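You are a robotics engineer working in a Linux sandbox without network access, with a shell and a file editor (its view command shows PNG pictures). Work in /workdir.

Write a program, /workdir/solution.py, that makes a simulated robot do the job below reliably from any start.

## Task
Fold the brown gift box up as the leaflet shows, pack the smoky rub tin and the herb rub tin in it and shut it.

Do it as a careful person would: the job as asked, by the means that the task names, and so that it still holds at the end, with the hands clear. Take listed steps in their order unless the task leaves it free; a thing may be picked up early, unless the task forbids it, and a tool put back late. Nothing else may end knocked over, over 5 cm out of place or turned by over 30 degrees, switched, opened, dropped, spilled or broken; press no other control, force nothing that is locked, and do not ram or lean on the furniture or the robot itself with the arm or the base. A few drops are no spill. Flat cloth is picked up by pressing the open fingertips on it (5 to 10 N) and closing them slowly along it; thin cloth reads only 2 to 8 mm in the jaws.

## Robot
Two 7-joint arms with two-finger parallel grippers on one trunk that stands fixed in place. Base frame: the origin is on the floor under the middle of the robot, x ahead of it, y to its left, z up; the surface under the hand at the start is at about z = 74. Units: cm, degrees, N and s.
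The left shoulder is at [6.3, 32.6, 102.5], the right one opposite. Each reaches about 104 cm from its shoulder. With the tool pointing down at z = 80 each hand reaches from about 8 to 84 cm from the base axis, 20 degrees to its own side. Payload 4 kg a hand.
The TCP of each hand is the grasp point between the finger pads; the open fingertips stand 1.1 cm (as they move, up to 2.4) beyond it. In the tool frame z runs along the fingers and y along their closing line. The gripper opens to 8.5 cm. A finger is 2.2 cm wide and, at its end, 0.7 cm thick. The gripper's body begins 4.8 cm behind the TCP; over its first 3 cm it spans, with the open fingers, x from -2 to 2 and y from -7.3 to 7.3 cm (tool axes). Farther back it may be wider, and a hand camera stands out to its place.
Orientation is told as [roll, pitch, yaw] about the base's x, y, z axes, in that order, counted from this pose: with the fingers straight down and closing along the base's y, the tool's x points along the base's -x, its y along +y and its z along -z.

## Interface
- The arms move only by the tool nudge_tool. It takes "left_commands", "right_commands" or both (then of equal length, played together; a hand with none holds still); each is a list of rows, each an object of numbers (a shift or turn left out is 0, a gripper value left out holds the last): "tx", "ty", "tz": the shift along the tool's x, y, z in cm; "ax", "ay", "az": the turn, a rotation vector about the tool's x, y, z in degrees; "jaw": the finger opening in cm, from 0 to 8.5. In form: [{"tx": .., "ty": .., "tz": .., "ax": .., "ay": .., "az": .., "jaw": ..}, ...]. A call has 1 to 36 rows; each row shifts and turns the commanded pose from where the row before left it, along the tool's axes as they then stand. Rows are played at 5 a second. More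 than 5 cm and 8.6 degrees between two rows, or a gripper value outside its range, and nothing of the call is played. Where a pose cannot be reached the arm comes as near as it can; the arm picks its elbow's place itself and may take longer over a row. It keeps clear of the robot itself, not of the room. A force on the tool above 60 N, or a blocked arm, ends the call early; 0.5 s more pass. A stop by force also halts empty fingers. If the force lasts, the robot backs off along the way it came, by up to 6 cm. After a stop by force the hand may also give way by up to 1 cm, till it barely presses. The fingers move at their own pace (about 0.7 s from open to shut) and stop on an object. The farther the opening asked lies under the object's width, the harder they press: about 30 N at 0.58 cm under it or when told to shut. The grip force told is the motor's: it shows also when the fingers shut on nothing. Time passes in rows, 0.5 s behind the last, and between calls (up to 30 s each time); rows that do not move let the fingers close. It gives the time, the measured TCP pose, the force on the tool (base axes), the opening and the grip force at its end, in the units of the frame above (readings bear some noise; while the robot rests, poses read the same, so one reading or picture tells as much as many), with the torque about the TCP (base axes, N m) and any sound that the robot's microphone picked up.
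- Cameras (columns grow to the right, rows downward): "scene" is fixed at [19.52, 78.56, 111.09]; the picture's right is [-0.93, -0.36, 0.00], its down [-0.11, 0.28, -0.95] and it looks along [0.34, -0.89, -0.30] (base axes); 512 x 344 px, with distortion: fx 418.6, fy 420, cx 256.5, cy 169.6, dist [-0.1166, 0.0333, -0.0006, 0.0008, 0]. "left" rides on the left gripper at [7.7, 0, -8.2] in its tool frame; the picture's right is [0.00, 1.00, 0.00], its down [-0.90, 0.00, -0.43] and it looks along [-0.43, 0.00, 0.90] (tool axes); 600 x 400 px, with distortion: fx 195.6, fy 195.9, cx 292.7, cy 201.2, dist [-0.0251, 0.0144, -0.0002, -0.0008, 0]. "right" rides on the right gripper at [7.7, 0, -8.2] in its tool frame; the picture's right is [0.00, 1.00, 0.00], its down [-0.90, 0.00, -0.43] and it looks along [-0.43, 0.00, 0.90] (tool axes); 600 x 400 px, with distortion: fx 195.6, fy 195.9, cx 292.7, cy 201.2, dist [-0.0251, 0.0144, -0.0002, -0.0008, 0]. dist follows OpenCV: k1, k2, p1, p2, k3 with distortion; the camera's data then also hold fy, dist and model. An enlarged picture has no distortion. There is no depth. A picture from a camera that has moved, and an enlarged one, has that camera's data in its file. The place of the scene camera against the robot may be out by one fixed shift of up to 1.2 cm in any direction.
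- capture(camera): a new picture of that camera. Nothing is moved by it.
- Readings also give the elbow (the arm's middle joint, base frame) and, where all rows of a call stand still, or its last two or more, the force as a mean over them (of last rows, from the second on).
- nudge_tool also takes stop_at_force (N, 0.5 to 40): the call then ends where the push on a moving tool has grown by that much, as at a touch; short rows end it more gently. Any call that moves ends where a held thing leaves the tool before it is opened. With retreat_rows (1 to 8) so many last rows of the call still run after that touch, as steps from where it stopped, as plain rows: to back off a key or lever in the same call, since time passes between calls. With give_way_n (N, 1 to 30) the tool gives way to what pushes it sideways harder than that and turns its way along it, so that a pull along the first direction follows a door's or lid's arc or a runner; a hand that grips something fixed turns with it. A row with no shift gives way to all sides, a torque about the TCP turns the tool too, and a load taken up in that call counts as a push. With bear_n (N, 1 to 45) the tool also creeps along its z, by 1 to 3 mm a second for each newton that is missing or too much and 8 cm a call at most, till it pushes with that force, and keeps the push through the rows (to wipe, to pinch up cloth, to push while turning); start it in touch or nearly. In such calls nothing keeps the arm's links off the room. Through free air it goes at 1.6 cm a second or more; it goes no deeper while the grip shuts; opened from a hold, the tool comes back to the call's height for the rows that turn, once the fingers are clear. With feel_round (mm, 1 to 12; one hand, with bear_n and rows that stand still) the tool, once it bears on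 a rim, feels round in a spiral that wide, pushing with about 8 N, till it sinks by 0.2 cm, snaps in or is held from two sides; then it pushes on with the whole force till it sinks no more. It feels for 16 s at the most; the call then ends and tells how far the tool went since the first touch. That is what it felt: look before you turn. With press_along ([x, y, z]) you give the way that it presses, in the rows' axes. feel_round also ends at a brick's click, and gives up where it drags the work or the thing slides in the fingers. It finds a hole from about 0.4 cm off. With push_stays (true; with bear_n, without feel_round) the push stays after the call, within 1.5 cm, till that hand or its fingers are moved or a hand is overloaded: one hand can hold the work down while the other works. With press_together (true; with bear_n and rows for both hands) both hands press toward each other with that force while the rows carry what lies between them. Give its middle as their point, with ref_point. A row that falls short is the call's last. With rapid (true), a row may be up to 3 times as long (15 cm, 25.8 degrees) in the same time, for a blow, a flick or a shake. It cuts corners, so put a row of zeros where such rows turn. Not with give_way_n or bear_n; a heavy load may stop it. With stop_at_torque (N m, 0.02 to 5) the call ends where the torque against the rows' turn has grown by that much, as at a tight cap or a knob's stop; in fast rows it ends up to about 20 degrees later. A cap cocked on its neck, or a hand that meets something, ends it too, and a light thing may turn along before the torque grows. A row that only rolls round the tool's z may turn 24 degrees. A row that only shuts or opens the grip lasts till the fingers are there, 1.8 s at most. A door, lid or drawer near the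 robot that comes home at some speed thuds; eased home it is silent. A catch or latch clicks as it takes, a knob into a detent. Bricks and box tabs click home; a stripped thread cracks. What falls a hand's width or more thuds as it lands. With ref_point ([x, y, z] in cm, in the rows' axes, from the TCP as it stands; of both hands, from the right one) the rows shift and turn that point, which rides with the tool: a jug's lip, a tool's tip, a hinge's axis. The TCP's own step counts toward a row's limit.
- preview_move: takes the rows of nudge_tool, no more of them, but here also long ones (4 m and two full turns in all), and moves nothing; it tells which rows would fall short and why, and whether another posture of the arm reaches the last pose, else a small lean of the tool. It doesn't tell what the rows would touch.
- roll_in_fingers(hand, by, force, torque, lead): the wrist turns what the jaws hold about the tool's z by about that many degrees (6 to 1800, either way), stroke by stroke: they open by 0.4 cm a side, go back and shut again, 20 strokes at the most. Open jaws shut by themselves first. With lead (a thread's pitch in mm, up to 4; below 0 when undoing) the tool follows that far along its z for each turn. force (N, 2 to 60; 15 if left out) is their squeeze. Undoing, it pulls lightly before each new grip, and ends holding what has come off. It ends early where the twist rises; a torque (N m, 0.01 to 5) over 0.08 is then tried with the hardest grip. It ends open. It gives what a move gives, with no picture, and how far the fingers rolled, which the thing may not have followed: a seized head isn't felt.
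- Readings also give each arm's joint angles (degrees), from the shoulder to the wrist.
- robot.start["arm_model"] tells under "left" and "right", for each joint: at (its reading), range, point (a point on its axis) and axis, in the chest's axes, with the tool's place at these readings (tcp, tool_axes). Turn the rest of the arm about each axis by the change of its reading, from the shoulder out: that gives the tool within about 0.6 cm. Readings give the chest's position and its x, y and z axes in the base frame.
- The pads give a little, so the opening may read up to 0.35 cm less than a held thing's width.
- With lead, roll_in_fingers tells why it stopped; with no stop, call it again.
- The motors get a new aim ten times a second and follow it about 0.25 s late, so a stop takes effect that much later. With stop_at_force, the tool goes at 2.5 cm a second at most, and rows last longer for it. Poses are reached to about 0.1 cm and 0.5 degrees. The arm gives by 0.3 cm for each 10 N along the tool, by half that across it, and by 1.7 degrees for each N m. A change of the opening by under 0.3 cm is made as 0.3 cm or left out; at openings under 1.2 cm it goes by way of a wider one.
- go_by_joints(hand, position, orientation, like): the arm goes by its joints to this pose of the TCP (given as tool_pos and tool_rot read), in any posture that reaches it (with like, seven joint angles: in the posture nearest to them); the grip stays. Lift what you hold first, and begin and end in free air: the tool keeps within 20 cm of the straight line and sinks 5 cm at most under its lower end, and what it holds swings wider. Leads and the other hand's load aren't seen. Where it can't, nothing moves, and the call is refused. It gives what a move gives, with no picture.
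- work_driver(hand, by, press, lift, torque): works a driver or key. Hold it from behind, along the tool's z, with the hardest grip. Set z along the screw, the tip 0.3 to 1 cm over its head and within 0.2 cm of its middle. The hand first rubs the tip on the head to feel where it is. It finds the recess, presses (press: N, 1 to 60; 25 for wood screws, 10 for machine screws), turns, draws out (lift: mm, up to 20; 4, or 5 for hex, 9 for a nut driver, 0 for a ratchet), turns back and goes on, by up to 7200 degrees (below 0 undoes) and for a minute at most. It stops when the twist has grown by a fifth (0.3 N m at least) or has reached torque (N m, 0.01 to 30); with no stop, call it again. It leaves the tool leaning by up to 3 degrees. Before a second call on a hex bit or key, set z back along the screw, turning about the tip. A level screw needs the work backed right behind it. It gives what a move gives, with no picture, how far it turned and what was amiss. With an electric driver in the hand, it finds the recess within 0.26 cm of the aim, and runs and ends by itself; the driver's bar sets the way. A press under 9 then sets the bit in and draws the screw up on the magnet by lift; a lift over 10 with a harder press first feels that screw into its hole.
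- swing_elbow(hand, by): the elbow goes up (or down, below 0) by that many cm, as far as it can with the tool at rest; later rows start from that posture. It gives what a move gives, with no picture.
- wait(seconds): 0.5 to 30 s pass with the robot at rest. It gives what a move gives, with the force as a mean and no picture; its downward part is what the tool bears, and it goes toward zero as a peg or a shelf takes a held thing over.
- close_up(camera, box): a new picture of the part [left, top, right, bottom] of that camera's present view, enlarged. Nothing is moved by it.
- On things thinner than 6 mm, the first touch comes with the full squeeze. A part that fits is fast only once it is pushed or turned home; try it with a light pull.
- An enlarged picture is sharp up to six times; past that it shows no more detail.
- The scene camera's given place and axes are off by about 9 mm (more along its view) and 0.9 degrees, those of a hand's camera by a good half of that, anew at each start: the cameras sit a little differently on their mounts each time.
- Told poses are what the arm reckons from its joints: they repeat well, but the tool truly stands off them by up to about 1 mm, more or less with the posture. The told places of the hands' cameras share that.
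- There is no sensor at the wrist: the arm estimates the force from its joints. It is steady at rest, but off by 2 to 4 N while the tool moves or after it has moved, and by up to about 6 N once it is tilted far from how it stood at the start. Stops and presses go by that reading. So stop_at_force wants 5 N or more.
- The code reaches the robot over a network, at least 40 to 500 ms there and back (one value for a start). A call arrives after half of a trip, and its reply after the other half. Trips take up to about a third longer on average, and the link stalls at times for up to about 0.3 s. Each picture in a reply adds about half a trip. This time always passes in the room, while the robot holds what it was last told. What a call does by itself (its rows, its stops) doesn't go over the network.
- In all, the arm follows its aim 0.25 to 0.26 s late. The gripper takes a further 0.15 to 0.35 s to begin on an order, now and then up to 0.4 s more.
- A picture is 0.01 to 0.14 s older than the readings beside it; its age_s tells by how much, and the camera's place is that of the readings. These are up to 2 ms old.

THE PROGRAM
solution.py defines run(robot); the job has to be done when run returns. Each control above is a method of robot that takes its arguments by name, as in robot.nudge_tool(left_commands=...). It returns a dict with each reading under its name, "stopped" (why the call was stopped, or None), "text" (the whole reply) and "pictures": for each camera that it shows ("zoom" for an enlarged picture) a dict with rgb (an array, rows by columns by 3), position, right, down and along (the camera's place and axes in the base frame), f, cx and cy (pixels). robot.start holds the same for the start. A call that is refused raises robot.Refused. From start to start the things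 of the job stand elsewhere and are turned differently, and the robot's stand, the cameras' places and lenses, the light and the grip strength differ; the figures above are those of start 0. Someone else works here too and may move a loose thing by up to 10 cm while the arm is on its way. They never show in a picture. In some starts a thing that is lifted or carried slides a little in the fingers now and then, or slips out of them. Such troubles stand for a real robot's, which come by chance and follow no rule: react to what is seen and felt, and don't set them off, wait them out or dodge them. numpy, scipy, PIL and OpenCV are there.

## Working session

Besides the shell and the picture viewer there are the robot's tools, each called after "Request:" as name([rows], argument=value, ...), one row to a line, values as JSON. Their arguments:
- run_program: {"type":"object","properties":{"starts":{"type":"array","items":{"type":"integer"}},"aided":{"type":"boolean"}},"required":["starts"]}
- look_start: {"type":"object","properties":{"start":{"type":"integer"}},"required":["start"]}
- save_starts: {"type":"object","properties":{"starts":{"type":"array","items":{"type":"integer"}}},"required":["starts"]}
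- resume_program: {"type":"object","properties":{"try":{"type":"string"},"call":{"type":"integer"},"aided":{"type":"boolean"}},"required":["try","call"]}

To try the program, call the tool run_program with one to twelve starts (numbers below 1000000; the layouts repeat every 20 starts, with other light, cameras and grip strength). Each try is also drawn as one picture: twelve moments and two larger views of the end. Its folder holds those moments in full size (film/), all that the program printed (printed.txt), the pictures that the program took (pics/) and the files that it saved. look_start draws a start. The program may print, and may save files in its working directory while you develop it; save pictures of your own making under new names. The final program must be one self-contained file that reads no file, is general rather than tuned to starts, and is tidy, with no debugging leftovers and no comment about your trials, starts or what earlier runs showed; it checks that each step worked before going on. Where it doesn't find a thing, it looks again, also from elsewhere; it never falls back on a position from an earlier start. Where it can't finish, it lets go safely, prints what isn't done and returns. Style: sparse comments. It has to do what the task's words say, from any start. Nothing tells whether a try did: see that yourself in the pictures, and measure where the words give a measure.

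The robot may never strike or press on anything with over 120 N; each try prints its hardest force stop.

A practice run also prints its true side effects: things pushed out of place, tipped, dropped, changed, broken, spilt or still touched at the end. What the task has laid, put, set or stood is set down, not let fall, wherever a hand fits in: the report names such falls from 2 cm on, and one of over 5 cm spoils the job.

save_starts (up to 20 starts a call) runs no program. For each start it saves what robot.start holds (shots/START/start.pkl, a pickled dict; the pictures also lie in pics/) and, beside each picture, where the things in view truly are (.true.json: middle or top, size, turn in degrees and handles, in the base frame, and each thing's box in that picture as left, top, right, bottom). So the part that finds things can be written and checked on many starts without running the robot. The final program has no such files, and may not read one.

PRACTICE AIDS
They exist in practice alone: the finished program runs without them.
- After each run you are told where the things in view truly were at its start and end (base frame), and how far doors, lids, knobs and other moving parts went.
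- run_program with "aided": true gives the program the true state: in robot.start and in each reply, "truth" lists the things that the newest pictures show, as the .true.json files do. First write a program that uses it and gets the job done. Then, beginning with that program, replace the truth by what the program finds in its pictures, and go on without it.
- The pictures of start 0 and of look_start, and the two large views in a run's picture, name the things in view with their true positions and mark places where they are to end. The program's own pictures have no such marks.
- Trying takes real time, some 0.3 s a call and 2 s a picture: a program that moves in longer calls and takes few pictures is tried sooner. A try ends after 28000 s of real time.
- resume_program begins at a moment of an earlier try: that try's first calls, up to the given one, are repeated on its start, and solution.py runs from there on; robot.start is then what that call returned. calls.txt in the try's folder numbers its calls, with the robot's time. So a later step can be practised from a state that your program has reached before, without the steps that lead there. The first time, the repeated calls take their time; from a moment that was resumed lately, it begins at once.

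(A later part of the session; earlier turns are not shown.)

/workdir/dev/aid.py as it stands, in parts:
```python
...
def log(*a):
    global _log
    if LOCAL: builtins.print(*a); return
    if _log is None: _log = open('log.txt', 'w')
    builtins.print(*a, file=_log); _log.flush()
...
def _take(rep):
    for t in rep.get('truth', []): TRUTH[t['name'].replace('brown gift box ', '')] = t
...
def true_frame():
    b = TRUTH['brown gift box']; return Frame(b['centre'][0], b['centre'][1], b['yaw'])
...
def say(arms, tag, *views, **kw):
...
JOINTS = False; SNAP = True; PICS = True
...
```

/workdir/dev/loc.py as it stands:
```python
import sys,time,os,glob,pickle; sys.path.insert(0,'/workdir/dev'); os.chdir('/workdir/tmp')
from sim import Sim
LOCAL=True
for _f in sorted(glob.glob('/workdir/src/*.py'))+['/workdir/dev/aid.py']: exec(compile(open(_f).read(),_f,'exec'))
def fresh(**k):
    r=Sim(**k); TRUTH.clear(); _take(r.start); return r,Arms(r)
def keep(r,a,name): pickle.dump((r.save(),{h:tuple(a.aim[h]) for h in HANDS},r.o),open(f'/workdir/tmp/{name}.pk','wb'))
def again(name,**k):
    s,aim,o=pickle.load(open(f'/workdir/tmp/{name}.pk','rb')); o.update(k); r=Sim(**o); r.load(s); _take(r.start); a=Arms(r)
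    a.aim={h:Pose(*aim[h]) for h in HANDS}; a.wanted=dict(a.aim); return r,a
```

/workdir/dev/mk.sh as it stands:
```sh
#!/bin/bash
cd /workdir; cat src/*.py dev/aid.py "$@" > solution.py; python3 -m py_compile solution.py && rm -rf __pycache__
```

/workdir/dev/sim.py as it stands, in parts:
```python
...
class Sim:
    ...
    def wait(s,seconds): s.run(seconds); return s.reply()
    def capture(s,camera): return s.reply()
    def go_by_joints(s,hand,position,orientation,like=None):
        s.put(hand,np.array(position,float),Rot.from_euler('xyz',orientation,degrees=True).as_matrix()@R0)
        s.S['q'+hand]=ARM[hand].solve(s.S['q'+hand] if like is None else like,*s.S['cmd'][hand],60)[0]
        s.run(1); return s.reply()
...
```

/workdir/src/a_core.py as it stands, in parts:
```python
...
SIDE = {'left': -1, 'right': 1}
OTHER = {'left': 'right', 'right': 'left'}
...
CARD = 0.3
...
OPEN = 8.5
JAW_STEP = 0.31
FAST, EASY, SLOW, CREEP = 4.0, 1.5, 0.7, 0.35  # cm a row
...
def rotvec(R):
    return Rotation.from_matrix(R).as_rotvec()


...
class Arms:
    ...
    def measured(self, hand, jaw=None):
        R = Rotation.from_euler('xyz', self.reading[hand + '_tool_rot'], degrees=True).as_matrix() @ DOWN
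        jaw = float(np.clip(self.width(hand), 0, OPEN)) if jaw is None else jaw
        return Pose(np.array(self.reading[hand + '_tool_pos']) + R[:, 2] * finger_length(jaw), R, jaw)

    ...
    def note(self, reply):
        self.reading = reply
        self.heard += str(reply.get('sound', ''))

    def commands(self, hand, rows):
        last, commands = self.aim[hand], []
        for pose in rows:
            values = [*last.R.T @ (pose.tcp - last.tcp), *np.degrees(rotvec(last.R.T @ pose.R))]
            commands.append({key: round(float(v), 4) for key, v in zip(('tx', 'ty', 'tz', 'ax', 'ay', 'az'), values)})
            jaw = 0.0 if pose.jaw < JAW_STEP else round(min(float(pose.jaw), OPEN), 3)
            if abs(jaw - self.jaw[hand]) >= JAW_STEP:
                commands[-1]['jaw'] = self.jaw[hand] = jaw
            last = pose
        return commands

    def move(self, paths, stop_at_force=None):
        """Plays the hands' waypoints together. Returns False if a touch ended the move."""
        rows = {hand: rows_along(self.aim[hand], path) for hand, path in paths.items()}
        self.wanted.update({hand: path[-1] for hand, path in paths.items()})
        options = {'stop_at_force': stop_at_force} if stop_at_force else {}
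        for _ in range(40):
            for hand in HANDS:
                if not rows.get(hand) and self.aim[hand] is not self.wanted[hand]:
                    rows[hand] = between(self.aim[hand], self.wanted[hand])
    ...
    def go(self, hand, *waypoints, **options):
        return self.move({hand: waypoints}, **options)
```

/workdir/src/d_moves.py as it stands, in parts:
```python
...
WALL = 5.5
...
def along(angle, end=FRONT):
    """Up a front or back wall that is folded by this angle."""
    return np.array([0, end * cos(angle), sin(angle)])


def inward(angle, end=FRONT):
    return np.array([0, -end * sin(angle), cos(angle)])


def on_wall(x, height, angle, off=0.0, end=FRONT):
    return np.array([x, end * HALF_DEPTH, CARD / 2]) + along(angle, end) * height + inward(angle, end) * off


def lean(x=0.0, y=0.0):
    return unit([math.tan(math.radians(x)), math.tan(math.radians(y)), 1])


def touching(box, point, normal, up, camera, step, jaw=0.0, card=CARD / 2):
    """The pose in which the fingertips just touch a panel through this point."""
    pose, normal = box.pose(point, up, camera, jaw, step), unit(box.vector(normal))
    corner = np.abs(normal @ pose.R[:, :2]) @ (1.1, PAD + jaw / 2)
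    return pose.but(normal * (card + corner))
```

```bash
cd /workdir && for s in 9 29 49; do sed -E 's/ q\[[^]]*\]//g' runs/026_start$s/log.txt | cut -c1-170; done
```

```text
last 139
sq t24.9  box(43.2,-2.5,0.0) 178 t0 L:F-3,10,22 w5.17 g10 e1.2 
  STOP stopped in row 4 (left hand): the held thing left the tool; the commanded pose is now the 
roll13 t28.6  box(43.1,-2.0,0.0) 179 t0 L:F2,0,5 w4.83 g1 e0.3 
roll29 t30.0  box(43.1,-2.1,0.0) 179 t0 L:F-2,2,4 w4.75 g0 e0.2 
roll45 t32.1  box(43.2,-2.7,-0.1) 179 t0 L:F0,2,13 w4.98 g0 e0.7 
down t36.1  box(43.1,-2.2,0.0) 179 t0 L:F-1,-1,6 w6.88 g2 e0.3 
off t37.4  box(43.1,-2.2,0.0) 179 t0 L:F0,1,1 w8.51 g0 e0.1 
dn t39.8  box(43.1,-2.2,-0.1) 179 t0 L:F-4,3,14 w8.55 g1 e0.7 
sq t41.0  box(43.1,-2.2,-0.1) 179 t0 L:F-3,5,14 w8.09 g8 e0.6 
roll11 t42.8  box(43.2,-2.2,-0.1) 179 t0 L:F-1,-2,6 w7.18 g2 e0.5 
roll22 t44.5  box(43.2,-2.0,-0.1) 179 t0 L:F0,1,5 w6.19 g0 e0.2 
roll33 t45.7  box(43.2,-2.0,-0.1) 179 t0 L:F0,2,5 w5.85 g0 e0.1 
close t47.8  box(43.2,-1.8,-0.1) 179 t0 L:F1,0,4 w4.14 g0 e0.1 
clamp t51.2  box(43.2,-2.0,-0.1) 179 t0 L:F0,2,0 w0.0 g18 e0.1 
Frame(x=np.float64(43.0659678074473), y=np.float64(-3.749703005554963), yaw=179.0, z=74.0, side=1)
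front t51.2  box(43.2,-2.0,-0.1) 179 t0 L:F0,2,0 w0.0 g18 e0.1 
FAILED no clamp
last 145
sq t13.4  box(43.2,-2.2,0.0) 178 t0 L:F-2,10,25 w5.35 g17 e1.3 
roll13 t15.1 FW=14 box(43.3,-2.6,-0.1) 178 t0 L:F-1,8,23 w5.45 g17 e1.2 
  STOP stopped in row 4 (left hand): the held thing left the tool; the commanded pose is now the 
roll29 t18.9 FW=4 box(43.1,-2.3,0.0) 178 t0 L:F1,0,2 w4.72 g0 e0.2 
roll45 t20.5 FW=4 box(43.1,-2.7,-0.1) 178 t0 L:F-2,4,12 w4.52 g0 e0.6 
down t24.8 FW=4 box(43.0,-2.3,0.0) 179 t0 L:F-1,0,2 w7.33 g1 e0.1 
off t26.4 FW=4 box(43.0,-2.3,0.0) 179 t0 L:F0,0,0 w8.51 g0 e0.1 
dn t29.1  box(43.0,-2.8,-0.1) 178 t0 L:F-3,3,14 w8.55 g2 e0.6 
  STOP stopped in row 3 (left hand): the held thing left the tool; the commanded pose is now the 
sq t32.8  box(43.0,-2.8,-0.1) 178 t0 L:F-1,-1,11 w8.05 g6 e0.6 
  STOP stopped in row 3 (left hand): the held thing left the tool; the commanded pose is now the 
roll11 t35.8 FW=4 box(43.0,-2.8,-0.1) 178 t0 L:F1,-2,6 w7.13 g2 e0.5 
roll22 t37.7 FW=4 box(42.9,-2.6,-0.1) 178 t0 L:F0,0,2 w6.17 g1 e0.2 
roll33 t39.2 FW=4 box(42.9,-2.5,-0.1) 178 t0 L:F0,1,2 w5.78 g0 e0.1 
close t41.5 FW=4 box(42.9,-2.4,-0.1) 179 t0 L:F1,-1,2 w4.03 g1 e0.1 
clamp t45.1 FW=4 box(42.9,-2.6,-0.1) 178 t0 L:F0,0,-1 w0.0 g28 e0.0 
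Frame(x=np.float64(43.0659678074473), y=np.float64(-3.749703005554963), yaw=179.0, z=74.0, side=1)
front t45.1 FW=4 box(42.9,-2.6,-0.1) 178 t0 L:F0,0,-1 w0.0 g28 e0.0 
FAILED no clamp
last 150
sq t10.7  box(43.2,-2.7,0.0) 178 t0 L:F-2,10,23 w5.43 g9 e1.2 
  STOP stopped in row 4 (left hand): the held thing left the tool; the commanded pose is now the 
roll13 t13.6  box(43.2,-2.4,0.0) 179 t0 L:F1,-2,5 w5.43 g1 e0.5 
roll29 t15.6  box(43.1,-2.3,-0.1) 179 t0 L:F1,-1,2 w4.89 g0 e0.2 
roll45 t16.9  box(43.2,-2.6,-0.1) 179 t0 L:F1,4,12 w4.67 g0 e0.5 
down t21.0  box(43.1,-2.5,0.0) 179 t0 L:F0,-1,4 w7.64 g1 e0.2 
off t22.4  box(43.1,-2.5,0.0) 179 t0 L:F-1,0,0 w8.53 g0 e0.1 
dn t24.8  box(43.1,-2.5,-0.1) 179 t0 L:F-3,4,14 w8.56 g0 e0.7 
sq t26.5  box(43.2,-2.5,-0.1) 179 t0 L:F-2,3,14 w7.75 g6 e0.7 
roll11 t27.8  box(43.2,-2.5,-0.1) 179 t0 L:F0,-2,6 w7.16 g3 e0.5 
roll22 t29.0  box(43.1,-2.3,-0.1) 179 t0 L:F0,-1,4 w6.13 g1 e0.3 
roll33 t30.2  box(43.1,-2.3,-0.1) 179 t0 L:F0,1,3 w5.72 g0 e0.2 
close t32.2  box(43.1,-2.2,-0.1) 179 t0 L:F0,1,3 w4.08 g0 e0.1 
clamp t35.6  box(43.2,-2.3,-0.1) 179 t0 L:F0,1,0 w0.0 g20 e0.1 
Frame(x=np.float64(43.0659678074473), y=np.float64(-3.749703005554963), yaw=179.0, z=74.0, side=1)
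front t35.6  box(43.2,-2.3,-0.1) 179 t0 L:F0,1,0 w0.0 g20 e0.1 
FAILED no clamp
```

```bash
cd /workdir && ls runs | tr '\n' ' '; ls dev; for n in 003 004 005; do d=$(ls -d runs/${n}_* | head -1); echo "== $d"; sed -n '/^def run/,$p' $d/solution.py | cut -c1-200 | head -32; cut -c1-150 $d/log.txt 2>/dev/null | head -24; done
```

```text
002_start0 003_start17 004_start17 005_start17 006_start17 007_start17 008_start17 009_start17 010_start17 011_start17 012_start17 013_start17 014_start17 015_start17 016_start1 016_start11 016_start12 016_start4 018_start29 018_start49 018_start69 018_start9 019_start29 020_start29 020_start49 020_start9 021_start29 021_start49 021_start69 021_start9 022_start29 022_start49 022_start69 022_start9 023_start29 024_start29 024_start49 024_start9 025_start49 026_start29 026_start49 026_start9 aid.py
e1.py
e2.py
e3.py
e4.py
e5.py
ik.py
lib.py
loc.py
mk.sh
sheet.py
show.sh
sim.py
sim_old.py
st1.py
st2.py
st3.py
st4.py
x1.py
x2.py
x3.py
== runs/003_start17
def run(robot):
    b = Bot(robot); t0=time.time()
    print(b.angles())
    # look at the gripper from several sides
    P=np.array([35.,25,95])
    b.go('left',(P,R0),jaw=0); b.say()
    b.zoom('scene',P+[0,0,8],13)
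    b.go('left',(P,rz(90)@R0),jaw=0); b.say()
    b.zoom('scene',P+[0,0,8],13)
    b.zoom('scene',P+[0,0,1],5)
    b.go('left',(P,rz(90)@R0),jaw=8.5); b.say()
    b.zoom('scene',P+[0,0,8],13)
    b.zoom('scene',P+[0,0,1],6)
    c,B=b.boxframe()
    b.go('left',(np.array([40,25,85.]),R0),jaw=0)
    b.go('left',(c+[0,0,4],R0),jaw=0); b.say()
    r=b.go('left',(c+[0,0,1.5],R0),step=0.2,stop_at_force=8); b.say('touch'); print(r['text'])
    b.take(robot.wait(seconds=1)); b.say('wait')
    for i in range(3):
        b.take(robot.nudge_tool(left_commands=[{'tz':0.2},{},{}])); b.say('tz0.2')
    for i in range(3):
        b.take(robot.nudge_tool(left_commands=[{},{},{}])); b.say('tz0')
    b.take(robot.nudge_tool(left_commands=[{'tz':-2},{},{}])); b.say('up 2')
    b.take(robot.capture(camera='left'))
    print(b.angles()); print(len(b.truth), len(b.last['truth']))
    print(time.time()-t0)
== runs/004_start17
def run(robot):
    b = Bot(robot); t0=time.time()
    X=Box(*b.boxframe())
    zl=(sd(30),0,-cd(30)); 
    hold=lambda z: X.pose((-5.5,2.5,z),zl,(-1,0,0),off=(0,0.7,0))
    R=lambda y,z: X.pose((4,y,z),(0,0,-1),(-1,0,0),off=(-1.1,0,0))
    b.play(left=b.path('left',[hold(10),hold(1.2)]),right=b.path('right',[R(-12,12),R(-12,1.2)])); b.say()
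    b.go('left',hold(-1),step=.2,stop_at_force=8); b.say('Ltouch'); print(X.local(b.cmd['left'][0]-hold(0)[0]+X.c))
    p,Q=b.cmd['left']; b.go('left',(p-[0,0,.6],Q)); b.say('Lpress')
    b.go('right',R(-12,-1),step=.2,stop_at_force=6); b.say('Rtouch'); z0=X.local(b.cmd['right'][0]-R(-12,0)[0]+X.c)[2]; print(z0)
    b.go('right',R(-11.2,z0+.08)); b.say()
    b.go('right',R(-10,z0+.08),step=.1,stop_at_force=5); b.say('edge'); y0=X.local(b.cmd['right'][0]-R(0,0)[0]+X.c)[1]; print(y0,b.angles())
    b.take(robot.capture(camera='right'))
    r=-y0-5.15-0.08
    arc=lambda a,r=r: R(-5.15-r*cd(a),z0+.08+r*sd(a))
    b.play(right=[arc(0)]*2); b.say('preload')
    a0=0
    for a in (5,10,20,30,45):
        b.play(right=[arc(t) for t in np.linspace(a0,a,4)[1:]]); a0=a; b.say(a); print(b.angles())
    b.zoom('scene',X.c+[0,0,4],11)
    # release
    b.go('right',R(-12,4.2),R(-12,8)); b.say('rel'); print(b.angles())
    b.take(robot.wait(seconds=3)); print(b.angles())
    b.zoom('scene',X.c+[0,0,4],11)
    print(time.time()-t0)
 t 4.2 l [46.19, 11.2, 77.6] [-30.1, 0.1, 2.2] F[-2.1, -2.0, 1.4] w0.0 r [31.06, 0.6, 77.61] [0.1, -0.1, 1.8] F[-0.7, -0.3, -1.0] w0.0 
STOPPED stopped in row 10 (left hand): the force on the tool changed by as much as was asked; the commanded pose now lies on the row's line, as far al
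Ltouch t 6.8 l [46.19, 11.13, 76.54] [-30.1, 0.1, 2.2] F[-1.9, 1.1, 2.7] w0.0 r [31.04, 0.59, 77.6] [0.1, -0.1, 1.8] F[-0.8, -0.3, -1.0] w0.0 
[0.0274363  0.00253891 0.14618005]
Lpress t 7.6 l [46.18, 11.1, 76.42] [-30.2, 0.0, 2.1] F[-3.6, 2.7, 13.2] w0.0 r [31.03, 0.59, 77.6] [0.1, -0.1, 1.8] F[-0.6, -0.4, -1.0] w0.0 
STOPPED stopped in row 10 (right hand): the force on the tool changed by as much as was asked; the commanded pose now lies on the row's line, as far a
Rtouch t 10.2 l [46.18, 11.15, 76.51] [-30.3, 0.0, 2.1] F[-1.8, 1.2, 3.8] w0.0 r [31.03, 0.63, 76.4] [0.1, -0.1, 1.8] F[-0.3, 0.2, -0.4] w0.0 
0.04000000000000625
 t 11.8 l [46.18, 11.15, 76.51] [-30.3, -0.1, 2.1] F[-2.0, 1.3, 3.6] w0.0 r [31.74, 0.47, 76.41] [0.1, -0.1, 1.8] F[0.0, 0.3, -0.6] w0.0 
STOPPED stopped in row 13 (right hand): the force on the tool changed by as much as was asked; the commanded pose now lies on the row's line, as far a
edge t 15.3 l [46.23, 11.19, 76.55] [-30.3, 0.0, 2.1] F[-1.6, 2.0, 2.1] w0.0 r [32.7, 0.5, 76.44] [0.1, -0.1, 1.8] F[-0.1, 0.4, -0.3] w0.0 
-10.250224997775119 RIW=-0 RWT=-0 RBE=0 ROW=0 RLW=0 RFE=0 BW=0 LIW=-0 LWT=-0 L=0 LOW=0 LBE=0 FW=0 LFE=0 LLW=0 box[44.3, 5.0, 74.1] -87.0 tilt0
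preload t 16.6 l [46.23, 11.18, 76.55] [-30.3, 0.0, 2.1] F[-1.9, 2.5, 1.8] w0.0 r [32.73, 0.66, 76.46] [-0.1, 0.3, 2.3] F[-0.3, -0.9, -0.8] w0.0 
5 t 17.9 l [46.24, 11.18, 76.55] [-30.3, 0.0, 2.1] F[-1.9, 2.1, 1.7] w0.0 r [32.77, 0.66, 76.91] [-0.1, 0.3, 2.3] F[-1.5, -0.3, -1.9] w0.0 
RIW=-0 RWT=-0 RBE=0 ROW=0 RLW=0 RFE=0 BW=0 LIW=-0 LWT=-0 L=0 LOW=0 LBE=0 FW=0 LFE=0 LLW=0 box[44.3, 5.0, 74.1] -87.0 tilt0
10 t 19.1 l [46.24, 11.18, 76.55] [-30.3, 0.0, 2.1] F[-1.8, 2.1, 1.8] w0.0 r [32.8, 0.69, 77.36] [-0.1, 0.3, 2.3] F[-1.6, -0.2, -0.4] w0.0 
RIW=-0 RWT=-0 RBE=0 ROW=0 RLW=0 RFE=0 BW=0 LIW=-0 LWT=-0 L=-0 LOW=0 LBE=0 FW=0 LFE=0 LLW=0 box[44.3, 5.0, 74.1] -87.0 tilt0
20 t 20.4 l [46.24, 11.18, 76.55] [-30.3, 0.0, 2.1] F[-1.8, 2.2, 1.9] w0.0 r [33.08, 0.65, 78.21] [-0.1, 0.3, 2.3] F[-1.4, 0.2, -1.1] w0.0 
RIW=-0 RWT=-0 RBE=0 ROW=0 RLW=0 RFE=0 BW=0 LIW=-0 LWT=-0 L=-0 LOW=0 LBE=0 FW=0 LFE=0 LLW=0 box[44.3, 5.0, 74.1] -87.0 tilt0
30 t 21.7 l [46.24, 11.18, 76.55] [-30.3, 0.0, 2.1] F[-1.8, 2.0, 1.9] w0.0 r [33.47, 0.67, 79.04] [-0.1, 0.3, 2.3] F[-0.2, 1.0, -1.5] w0.0 
RIW=-0 RWT=-0 RBE=0 ROW=0 RLW=0 RFE=0 BW=0 LIW=-0 LWT=-0 L=-0 LOW=0 LBE=0 FW=0 LFE=0 LLW=0 box[44.3, 5.0, 74.1] -87.0 tilt0
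45 t 22.9 l [46.24, 11.18, 76.55] [-30.3, 0.0, 2.1] F[-1.8, 2.2, 1.8] w0.0 r [34.28, 0.71, 80.0] [-0.1, 0.3, 2.3] F[-0.3, 0.3, -0.9] w0.0 
RIW=-0 RWT=-0 RBE=0 ROW=0 RLW=0 RFE=0 BW=0 LIW=-0 LWT=-0 L=-0 LOW=0 LBE=0 FW=0 LFE=0 LLW=0 box[44.3, 5.0, 74.1] -87.0 tilt0
rel t 24.6 l [46.24, 11.18, 76.55] [-30.3, 0.0, 2.1] F[-1.5, 2.1, 1.8] w0.0 r [30.91, 0.6, 84.38] [-0.1, 0.3, 2.3] F[-1.1, -1.1, -1.6] w0.0 
== runs/005_start17
def run(robot):
    b = Bot(robot); t0=time.time()
    X=Box(*b.boxframe())
    b.take(robot.capture(camera='right'))
    zl=(sd(30),0,-cd(30)); 
    hold=lambda z: X.pose((-5.5,2.5,z),zl,(-1,0,0),off=(0,0.7,0))
    R=lambda y,z: X.pose((4,y,z),(0,0,-1),(-1,0,0),off=(-1.1,0,0))
    b.play(left=b.path('left',[hold(10),hold(1.2)]),right=b.path('right',[R(-12,12),R(-12,1.2)])); 
    z0=0.04
    b.play(left=b.path('left',[hold(-0.7)],step=.3),right=b.path('right',[R(-11.2,z0+.06)],step=.3)); b.say('press')
    for y in (-10.8,-10.6,-10.5,-10.4):
        b.go('right',R(y,z0+.06),step=.1); sayh(b,'right',y)
    r=10.4-5.15
    arc=lambda a,r=r: R(-5.15-r*cd(a),z0+.06+r*sd(a))
    a0=0
    for a in (5,10,20,30,45):
        b.play(right=[arc(t) for t in np.linspace(a0,a,4)[1:]]); a0=a; sayh(b,'right',a)
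    b.zoom('scene',X.c+[0,0,4],11)
    b.go('right',R(-12,4.2),R(-12,8)); sayh(b,'right','rel')
    b.take(robot.wait(seconds=3)); sayh(b,'right','wait')
    print(time.time()-t0)
press t 5.7 l [46.14, 11.14, 76.4] [-30.1, 0.0, 1.8] F[-5.9, 4.5, 18.4] w0.0 r [31.77, 0.58, 76.42] [0.0, -0.1, 2.0] F[-1.1, -0.2, -1.3] w0.0 
-10.8 t 7.4 r [32.16, 0.57, 76.48] [0.0, -0.1, 2.0] F [-5.9, 4.5, 18.6] [-1.6, -1.1, -0.4]  box[43.9, 5.0, 74.1] -88.0 tilt0 
-10.6 t 8.4 r [32.28, 0.56, 76.49] [-0.1, 0.0, 2.0] F [-5.7, 4.6, 18.6] [-3.3, -1.3, -1.2]  box[43.9, 5.0, 74.1] -88.0 tilt0 
-10.5 t 9.3 r [32.31, 0.57, 76.44] [-0.1, 0.1, 2.0] F [-5.5, 4.7, 18.5] [-4.6, -0.8, -1.7]  box[43.9, 5.0, 74.1] -88.0 tilt0 
-10.4 t 10.2 r [32.36, 0.58, 76.47] [-0.2, 0.2, 2.0] F [-5.1, 4.3, 18.2] [-5.7, -1.3, -1.2]  box[43.9, 5.0, 74.1] -88.0 tilt0 
5 t 11.4 r [32.4, 0.6, 76.85] [-0.1, 0.1, 2.0] F [-4.8, 4.1, 18.1] [-3.2, -0.6, -2.1] FW=2 box[44.0, 5.0, 74.1] -88.0 tilt0 
10 t 12.7 r [32.63, 0.66, 77.35] [0.0, -0.1, 1.9] F [-4.8, 4.2, 18.0] [0.2, 1.2, -2.1] FW=1 box[44.0, 5.0, 74.1] -88.0 tilt0 
20 t 14.0 r [32.84, 0.63, 78.26] [0.0, -0.2, 1.9] F [-4.7, 4.1, 18.2] [-0.4, -0.4, -1.9] FW=1 box[44.0, 5.0, 74.1] -88.0 tilt0 
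30 t 15.2 r [33.32, 0.62, 79.1] [0.0, -0.1, 2.0] F [-4.8, 4.2, 18.2] [-0.4, 0.8, -0.7] FW=1 box[44.0, 5.0, 74.1] -88.0 tilt0 
45 t 16.5 r [34.12, 0.67, 80.19] [0.0, -0.1, 2.0] F [-4.6, 4.2, 18.1] [-0.4, -0.2, -0.9] FW=1 box[44.0, 5.0, 74.1] -88.0 tilt0 
rel t 18.2 r [30.99, 0.51, 84.35] [0.0, -0.2, 1.9] F [-4.7, 4.2, 18.1] [-0.5, 0.1, -1.7] FW=1 box[44.0, 5.0, 74.1] -88.0 tilt0 
wait t 21.8 r [30.95, 0.53, 84.32] [0.0, -0.1, 2.0] F [-4.7, 4.1, 18.0] [-0.9, -0.8, -1.9] FW=1 box[44.0, 5.0, 74.1] -88.0 tilt0 
56.786014556884766
```

```bash
cd /workdir && python3 - <<'EOF'
s=open('src/a_core.py').read()
old=s[s.index("    def commands(self, hand, rows):"):s.index("    def move(self")]
new='''    def commands(self, hand, rows):
        last, commands = self.aim[hand], []
        jaws = [0.0 if pose.jaw < JAW_STEP else round(min(float(pose.jaw), OPEN), 3) for pose in rows]
        for pose, jaw in zip(rows, jaws):
            values = [*last.R.T @ (pose.tcp - last.tcp), *np.degrees(rotvec(last.R.T @ pose.R))]
            commands.append({key: round(float(v), 4) for key, v in zip(('tx', 'ty', 'tz', 'ax', 'ay', 'az'), values)})
            jaw = jaws[-1] if abs(jaw - jaws[-1]) < JAW_STEP else jaw
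            if abs(jaw - self.jaw[hand]) >= JAW_STEP:
                commands[-1]['jaw'] = self.jaw[hand] = jaw
            last = pose
        return commands

'''
open('src/a_core.py','w').write(s.replace(old,new))
EOF
cat > dev/x2.py <<'EOF'
POSTURE = {'left': [-6, 28, -38, 80, 17, 79, 148], 'right': [-10, 33, -46, 85, 24, 72, 142]}
def home(a, h, y=26):
    a.note(a.robot.go_by_joints(hand=h, position=[48, -SIDE[h] * y, 102], orientation=[0, 0, 0], like=POSTURE[h]))
    a.aim[h] = a.wanted[h] = a.measured(h)
def trial(a, h, kind, dig, push, keep, roll=0, top=20, x=-2.5):
    F = true_frame(); log('--', kind, dig, push, keep, roll); o = OTHER[h]
    anchor = lambda z, step: touching(F, (x, 2.5, CARD / 2 + z), Z, lean(0, 22), Y, step)
    def pusher(angle, into, z=0.0, step=CREEP):
        p = on_wall(x, WALL - into, angle) + Z * (z - CARD / 2)
        if kind == 'side': return F.pose(p - along(-roll) * -1.1, inward(roll), -Y, 0, step)
        return F.pose(p - along(roll) * 1.5, inward(roll), X, 3.0, step)
    a.move({o: [anchor(2, FAST)], h: [pusher(0, -1, 2.5, FAST)] * 2})
    a.move({o: [anchor(0.3, EASY), anchor(-1.6, CREEP)], h: [pusher(0, -1, 0.6, EASY), pusher(0, -1, -0.1, CREEP)]}); say(a, 'dn')
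    a.go(h, pusher(0, -.2, -0.1), pusher(0, 0.2, -dig), pusher(0, push, -dig)); say(a, 'push')
    a.go(h, pusher(0, push, 0), pusher(3, keep)); say(a, 'r3')
    a.go(h, pusher(6, keep), pusher(9, keep)); say(a, 'r9')
    a.go(h, pusher(14, keep), pusher(top, keep)); say(a, 'top')
    a.note(a.robot.wait(seconds=2)); say(a, 'wait')
    a.go(h, pusher(10, keep), pusher(0, keep, .1), pusher(0, -1, .3, EASY))
    a.move({o: [anchor(2, EASY)], h: [pusher(0, -1, 2.5, EASY)]}); say(a, 'off')
def run(robot):
    _take(robot.start); a = Arms(robot)
    try:
        home(a, 'right', 34); home(a, 'left', 20)
        _take(robot.capture(camera='scene'))
        V = {43.56: [('side', 0.8, 1.3, 1.1), ('side', 0.2, 1.1, 1.1), ('side', 0.8, 0.9, 0.7), ('side', 0.8, 1.6, 1.5), ('side', 0.8, 1.3, 1.1, -4), ('side', 0.8, 1.3, 1.1, 4)],
             52.88: [('pad', 0.6, 1.3, 1.1, -7), ('pad', 0.2, 1.1, 1.1, -7), ('pad', 0.6, 0.9, 0.7, -7), ('pad', 0.6, 1.6, 1.5, -7), ('pad', 0.6, 1.3, 1.1, -12)]}
        for v in V[robot.start['left_tool_pos'][0]]:
            trial(a, 'left', *v)
    except Failed as e:
        log('FAILED', e)
EOF
dev/mk.sh dev/x2.py; cat > tmp/t3.py <<'EOF'
exec(open('/workdir/dev/loc.py').read()); exec(open('/workdir/dev/x2.py').read())
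r,a=fresh(box=(43.1,-1.8,179)); home(a,'right',34); home(a,'left',20); JOINTS=True
trial(a,'left','side',.8,1.3,1.1); trial(a,'left','pad',.6,1.3,1.1,-7)
EOF
python3 tmp/t3.py | grep -v '^ *$'
```

```text
-- side 0.8 1.3 1.1 0
dn t7.2  box(43.1,-1.8,0.0) 179 t0 L:F0,0,3 w0.66 g14 e0.1 q[  -8  103 -112  105   98  115  174] R:F0,2,38 w0.61 g26 e1.6 q[-20  96 -97 111  96  77 175] 
       R-LIMIT7=175 L-LIMIT7=174 L-UNREACH=5 R-UNREACH=3 L-LIMIT6=115 Rpad:floor=19 Lpad:table=7
push t9.7  box(43.1,-1.8,0.0) 179 t0 L:F1,36,20 w0.58 g26 e1.5 q[  -5  102 -110  103   99  112  174] R:F0,0,38 w0.59 g26 e1.6 q[-20  96 -97 111  96  77 175] 
       L-UNREACH=4 L-LIMIT6=114 L-LIMIT7=174 Rpad:floor=19 Lpad:table=16 Lpad:FW=11
r3 t11.0 FW=2 box(43.1,-2.1,0.0) 179 t0 L:F0,23,0 w0.55 g26 e0.8 q[  -6  101 -110  102   97  112  174] R:F0,-5,37 w0.59 g26 e1.6 q[-20  96 -97 111  96  77 175] 
       L-UNREACH=4 L-LIMIT7=174 Lpad:table=10 Rpad:floor=19 Lpad:FW=14
r9 t11.9 FW=7 box(43.1,-2.1,0.0) 179 t0 L:F0,22,1 w0.54 g26 e0.8 q[  -6  101 -110  102   96  112  174] R:F0,-4,37 w0.58 g26 e1.6 q[-20  96 -97 111  96  77 175] 
       L-UNREACH=4 L-LIMIT7=174 Rpad:floor=19 Lpad:FW=12
top t13.2 FW=16 box(43.1,-2.1,0.0) 179 t0 L:F0,22,4 w0.54 g26 e0.8 q[  -6  100 -110  101   96  112  174] R:F0,-4,37 w0.58 g26 e1.6 q[-20  96 -97 111  96  77 175] 
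       L-UNREACH=4 L-LIMIT7=174 Rpad:floor=19 Lpad:FW=12
wait t15.2 FW=15 box(43.1,-2.2,0.0) 179 t0 L:F0,21,4 w0.53 g26 e0.7 q[  -6  100 -110  101   96  112  174] R:F0,-3,38 w0.58 g26 e1.6 q[-20  96 -97 111  96  77 175] 
       Rpad:floor=19 Lpad:FW=11
off t18.2  box(43.1,-2.2,0.0) 179 t0 L:F0,0,0 w0.08 g30 e0.0 q[  -9   91 -102  105   89  103  174] R:F0,0,0 w0.7 g16 e0.0 q[ -17  101 -109  111   96   90  175] 
       L-UNREACH=5 L-LIMIT7=174 Rpad:floor=19 Lpad:FW=11 R-UNREACH=3 R-LIMIT7=175
-- pad 0.6 1.3 1.1 -7
dn t23.4  box(43.1,-2.2,0.0) 179 t0 L:F0,0,6 w2.82 g2 e0.3 q[ -12   94 -101  104   91   94   89] R:F0,2,38 w0.6 g26 e1.6 q[-20  96 -97 112  96  77 175] 
       R-UNREACH=3 R-LIMIT7=175 Lpad:table=3 Rpad:floor=19
push t25.7  box(43.1,-2.2,0.0) 179 t0 L:F0,27,16 w3.2 g12 e1.2 q[  -8   94 -100  102   92   94   88] R:F0,0,38 w0.59 g26 e1.6 q[-20  96 -97 112  96  77 175] 
       Lpad:table=12 Rpad:floor=19 Lpad:FW=8
r3 t26.8  box(43.1,-2.3,0.0) 179 t0 L:F0,22,0 w3.14 g9 e0.8 q[  -8   93 -101  102   91   94   88] R:F0,-1,38 w0.58 g26 e1.6 q[-20  96 -97 112  96  77 175] 
       Lpad:table=8 Rpad:floor=19 Lpad:FW=12
r9 t27.7 FW=6 box(43.1,-2.4,0.0) 179 t0 L:F0,21,1 w3.14 g9 e0.7 q[  -8   93 -101  102   91   94   88] R:F0,-2,38 w0.58 g26 e1.6 q[-20  96 -97 112  96  77 175] 
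       Rpad:floor=19 Lpad:FW=11
top t29.0 FW=16 box(43.1,-2.4,0.0) 179 t0 L:F0,21,4 w3.14 g9 e0.8 q[  -8   92 -102  101   90   95   88] R:F0,-2,38 w0.58 g26 e1.6 q[-20  96 -97 112  96  77 175] 
       Rpad:floor=19 Lpad:FW=11
wait t31.0 FW=15 box(43.1,-2.5,0.0) 179 t0 L:F0,20,4 w3.13 g8 e0.7 q[  -8   92 -102  101   90   95   88] R:F0,-2,38 w0.58 g26 e1.6 q[-20  96 -97 112  96  77 175] 
       Rpad:floor=19 Lpad:FW=11
off t34.0  box(43.1,-2.5,0.0) 179 t0 L:F0,0,0 w2.85 g2 e0.0 q[ -11   91 -103  103   88   96   89] R:F0,0,0 w0.67 g22 e0.0 q[ -18  100 -108  111   95   89  175] 
       Rpad:floor=19 Lpad:FW=10 R-UNREACH=3 R-LIMIT7=175
```

```bash
cd /workdir && sed -i 's/lean(0, 22), Y, step/lean(0, 22), X, step/; s/inward(roll), -Y, 0, step/inward(roll), Y, 0, step/' dev/x2.py && dev/mk.sh dev/x2.py; python3 tmp/t3.py | grep -v '^ *$' | cut -c1-170 | head -8
```

```text
-- side 0.8 1.3 1.1 0
dn t7.2  box(43.1,-1.8,0.0) 179 t0 L:F0,0,3 w0.42 g30 e0.2 q[ 23  43  -9 104  11  34  52] R:F0,0,33 w0.6 g25 e1.4 q[ -2  52 -36 110  25  17 135] 
       Rpad:floor=10 Lpad:table=16
push t9.7  box(43.1,-1.8,0.0) 179 t0 L:F1,36,20 w0.59 g26 e1.5 q[ 26  45  -9 102  11  34  50] R:F0,-2,33 w0.59 g25 e1.4 q[ -2  52 -36 110  25  17 135] 
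       Rpad:floor=12 Lpad:table=22 Lpad:FW=11
r3 t11.0 FW=2 box(43.1,-2.1,0.0) 179 t0 L:F0,22,0 w0.56 g26 e0.8 q[ 25  43  -9 102  11  35  50] R:F0,-6,33 w0.62 g26 e1.5 q[ -2  52 -36 110  25  17 135] 
       Lpad:table=13 Rpad:floor=13 Lpad:FW=14
r9 t11.9 FW=7 box(43.1,-2.1,0.0) 179 t0 L:F0,22,1 w0.54 g26 e0.8 q[ 25  43  -9 102  11  36  50] R:F0,-6,34 w0.63 g26 e1.5 q[ -2  52 -36 110  25  17 135] 
```

Request:
run_program(starts=[29,49], aided=true)

```text
start 29: the program ran to its end; ended at 93 s after 48 calls; force stops 0; side effects: none; picture: runs/027_start29/film.png
truly, at the start (base frame, cm): brown gift box middle [43.1, -1.8, 74.1], turned 179.0 degrees; smoky rub tin middle [55.9, 13.4, 75.2], turned 132.0 degrees; brown gift box inside top [43.1, -2.2, 74.3], turned 179.0 degrees; herb rub tin middle [40.1, -45.0, 75.2], turned -117.0 degrees; brown gift box left front ear middle [53.5, 5.7, 74.1], turned to -0.0 degrees (shut 90.0, open 0.0); brown gift box front wall middle [43.2, 6.0, 74.1], turned to 0.0 degrees (shut 90.0, open 0.0); brown gift box left outer wall middle [54.2, -2.1, 74.1], turned to -0.0 degrees (shut 90.0, open 0.0); brown gift box left wall top middle [57.3, -2.1, 74.1], turned to -0.0 degrees (shut 90.0, open 0.0); brown gift box left inner wall middle [60.3, -2.2, 74.1], turned to -0.0 degrees (shut 90.0, open 0.0); brown gift box right front ear middle [33.0, 6.1, 74.1], turned to -0.0 degrees (shut 90.0, open 0.0); brown gift box left back ear middle [53.2, -9.8, 74.1], turned to 0.0 degrees (shut 90.0, open 0.0); brown gift box tuck flap middle [42.6, -24.8, 74.1], turned to -0.0 degrees (shut 90.0, open 0.0); brown gift box back wall middle [42.9, -9.8, 74.1], turned to -0.0 degrees (shut 90.0, open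 0.0); brown gift box right outer wall middle [32.0, -1.6, 74.1], turned to -0.0 degrees (shut 90.0, open 0.0); brown gift box lid middle [42.8, -17.5, 74.1], turned to -0.0 degrees (shut 90.0, open 0.0); brown gift box left lid wing middle [52.0, -17.7, 74.1], turned to 0.0 degrees (shut 90.0, open 0.0)
truly, at the end (base frame, cm): brown gift box middle [43.2, -1.9, 74.2], turned 179.0 degrees; smoky rub tin middle [55.9, 13.4, 75.2], turned 132.0 degrees; brown gift box inside top [43.2, -2.3, 74.3], turned 179.0 degrees; herb rub tin middle [40.1, -45.0, 75.2], turned -117.0 degrees; brown gift box front wall middle [43.2, 6.0, 74.2], turned to 0.4 degrees (shut 90.0, open 0.0); brown gift box back wall middle [43.1, -9.8, 74.2], turned to 0.0 degrees (shut 90.0, open 0.0); brown gift box left front ear middle [53.5, 5.8, 74.2], turned to 0.0 degrees (shut 90.0, open 0.0); brown gift box left back ear middle [53.3, -9.8, 74.2], turned to 0.1 degrees (shut 90.0, open 0.0); brown gift box left outer wall middle [54.3, -2.0, 74.2], turned to 0.1 degrees (shut 90.0, open 0.0); brown gift box left wall top middle [57.3, -2.0, 74.2], turned to -0.0 degrees (shut 90.0, open 0.0); brown gift box lid middle [43.0, -17.6, 74.2], turned to -0.0 degrees (shut 90.0, open 0.0); brown gift box right front ear middle [33.0, 6.0, 74.2], turned to 0.0 degrees (shut 90.0, open 0.0); brown gift box right back ear middle [32.9, -9.6, 74.2], turned to 0.0 degrees (shut 90.0, open 0.0); brown gift box left lid wing middle [52.2, -17.7, 74.2], turned to 0.0 degrees (shut 90.0, open 0.0); brown gift box right outer wall middle [32.1, -1.8, 74.2], turned to 0.0 degrees (shut 90.0, open 0.0); brown gift box left inner wall middle [60.3, -2.1, 74.2], turned to -0.0 degrees (shut 90.0, open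 0.0)
truly, parts that move: brown gift box left front ear turns from 90 (shut) to 0 (open) degrees: -0 at the start, -0 to -0 on the way, 0 at the end; brown gift box front wall turns from 90 (shut) to 0 (open) degrees: 0 at the start, 0 to 12.6 on the way, 0.4 at the end; brown gift box left outer wall turns from 90 (shut) to 0 (open) degrees: -0 at the start, -0 to 0.1 on the way, 0.1 at the end; brown gift box left wall top turns from 90 (shut) to 0 (open) degrees: -0 at the start, -0 to -0 on the way, -0 at the end; brown gift box left inner wall turns from 90 (shut) to 0 (open) degrees: -0 at the start, -0 to -0 on the way, -0 at the end; brown gift box right front ear turns from 90 (shut) to 0 (open) degrees: -0 at the start, -0 to -0 on the way, 0 at the end; brown gift box left back ear turns from 90 (shut) to 0 (open) degrees: 0 at the start, 0 to 0.1 on the way, 0.1 at the end; brown gift box tuck flap turns from 90 (shut) to 0 (open) degrees: -0 at the start, -0 to -0 on the way, -0 at the end

start 49: the program ran to its end; ended at 97 s after 57 calls; force stops 0; side effects: none; picture: runs/027_start49/film.png
truly, at the start (base frame, cm): brown gift box middle [43.1, -1.8, 74.1], turned 179.0 degrees; smoky rub tin middle [55.9, 13.4, 75.2], turned 132.0 degrees; brown gift box inside top [43.1, -2.2, 74.3], turned 179.0 degrees; herb rub tin middle [40.1, -45.0, 75.2], turned -117.0 degrees; brown gift box tuck flap middle [42.6, -24.8, 74.1], turned to -0.0 degrees (shut 90.0, open 0.0); brown gift box left lid wing middle [52.0, -17.7, 74.1], turned to 0.0 degrees (shut 90.0, open 0.0); brown gift box lid middle [42.8, -17.5, 74.1], turned to -0.0 degrees (shut 90.0, open 0.0); brown gift box front wall middle [43.2, 6.0, 74.1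], turned to 0.0 degrees (shut 90.0, open 0.0); brown gift box left front ear middle [53.5, 5.7, 74.1], turned to -0.0 degrees (shut 90.0, open 0.0); brown gift box right front ear middle [33.0, 6.1, 74.1], turned to -0.0 degrees (shut 90.0, open 0.0); brown gift box left back ear middle [53.2, -9.8, 74.1], turned to 0.0 degrees (shut 90.0, open 0.0); brown gift box right lid wing middle [33.6, -17.4, 74.1], turned to 0.0 degrees (shut 90.0, open 0.0); brown gift box back wall middle [42.9, -9.8, 74.1], turned to -0.0 degrees (shut 90.0, open 0.0); gift box leaflet middle [85.0, -22.5, 87.3], turned -95.0 degrees; brown gift box left outer wall middle [54.2, -2.1, 74.1], turned to -0.0 degrees (shut 90.0, open 0.0); brown gift box right outer wall middle [32.0, -1.6, 74.1], turned to -0.0 degrees (shut 90.0, open 0.0)
truly, at the end (base frame, cm): brown gift box middle [43.2, -2.1, 74.2], turned 179.0 degrees; smoky rub tin middle [55.9, 13.4, 75.2], turned 132.0 degrees; brown gift box inside top [43.2, -2.5, 74.3], turned 179.0 degrees; herb rub tin middle [40.1, -45.0, 75.2], turned -117.0 degrees; brown gift box back wall middle [43.1, -10.0, 74.2], turned to 0.0 degrees (shut 90.0, open 0.0); brown gift box front wall middle [43.3, 5.7, 74.6], turned to 8.5 degrees (shut 90.0, open 0.0); brown gift box left back ear middle [53.4, -10.0, 74.2], turned to 0.1 degrees (shut 90.0, open 0.0); brown gift box left front ear middle [53.6, 5.5, 74.5], turned to 0.0 degrees (shut 90.0, open 0.0); brown gift box left outer wall middle [54.3, -2.2, 74.2], turned to 0.1 degrees (shut 90.0, open 0.0); brown gift box left wall top middle [57.4, -2.3, 74.2], turned to -0.0 degrees (shut 90.0, open 0.0); brown gift box lid middle [43.0, -17.7, 74.2], turned to -0.0 degrees (shut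 90.0, open 0.0); brown gift box right back ear middle [32.9, -9.7, 74.2], turned to 0.0 degrees (shut 90.0, open 0.0); brown gift box right front ear middle [33.1, 5.8, 74.5], turned to -0.0 degrees (shut 90.0, open 0.0); brown gift box right outer wall middle [32.1, -2.0, 74.2], turned to 0.0 degrees (shut 90.0, open 0.0); brown gift box left lid wing middle [52.2, -17.9, 74.2], turned to 0.0 degrees (shut 90.0, open 0.0); brown gift box left inner wall middle [60.4, -2.3, 74.2], turned to -0.0 degrees (shut 90.0, open 0.0)
truly, parts that move: brown gift box tuck flap turns from 90 (shut) to 0 (open) degrees: -0 at the start, -0 to -0 on the way, -0 at the end; brown gift box left lid wing turns from 90 (shut) to 0 (open) degrees: 0 at the start, 0 to 0 on the way, 0 at the end; brown gift box lid turns from 90 (shut) to 0 (open) degrees: -0 at the start, -0 to -0 on the way, -0 at the end; brown gift box front wall turns from 90 (shut) to 0 (open) degrees: 0 at the start, 0 to 22.3 on the way, 8.5 at the end; brown gift box left front ear turns from 90 (shut) to 0 (open) degrees: -0 at the start, -0 to -0 on the way, 0 at the end; brown gift box right front ear turns from 90 (shut) to 0 (open) degrees: -0 at the start, -0 to -0 on the way, -0 at the end; brown gift box left back ear turns from 90 (shut) to 0 (open) degrees: 0 at the start, 0 to 0.1 on the way, 0.1 at the end; brown gift box right lid wing turns from 90 (shut) to 0 (open) degrees: 0 at the start, 0 to 0 on the way, 0 at the end
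```

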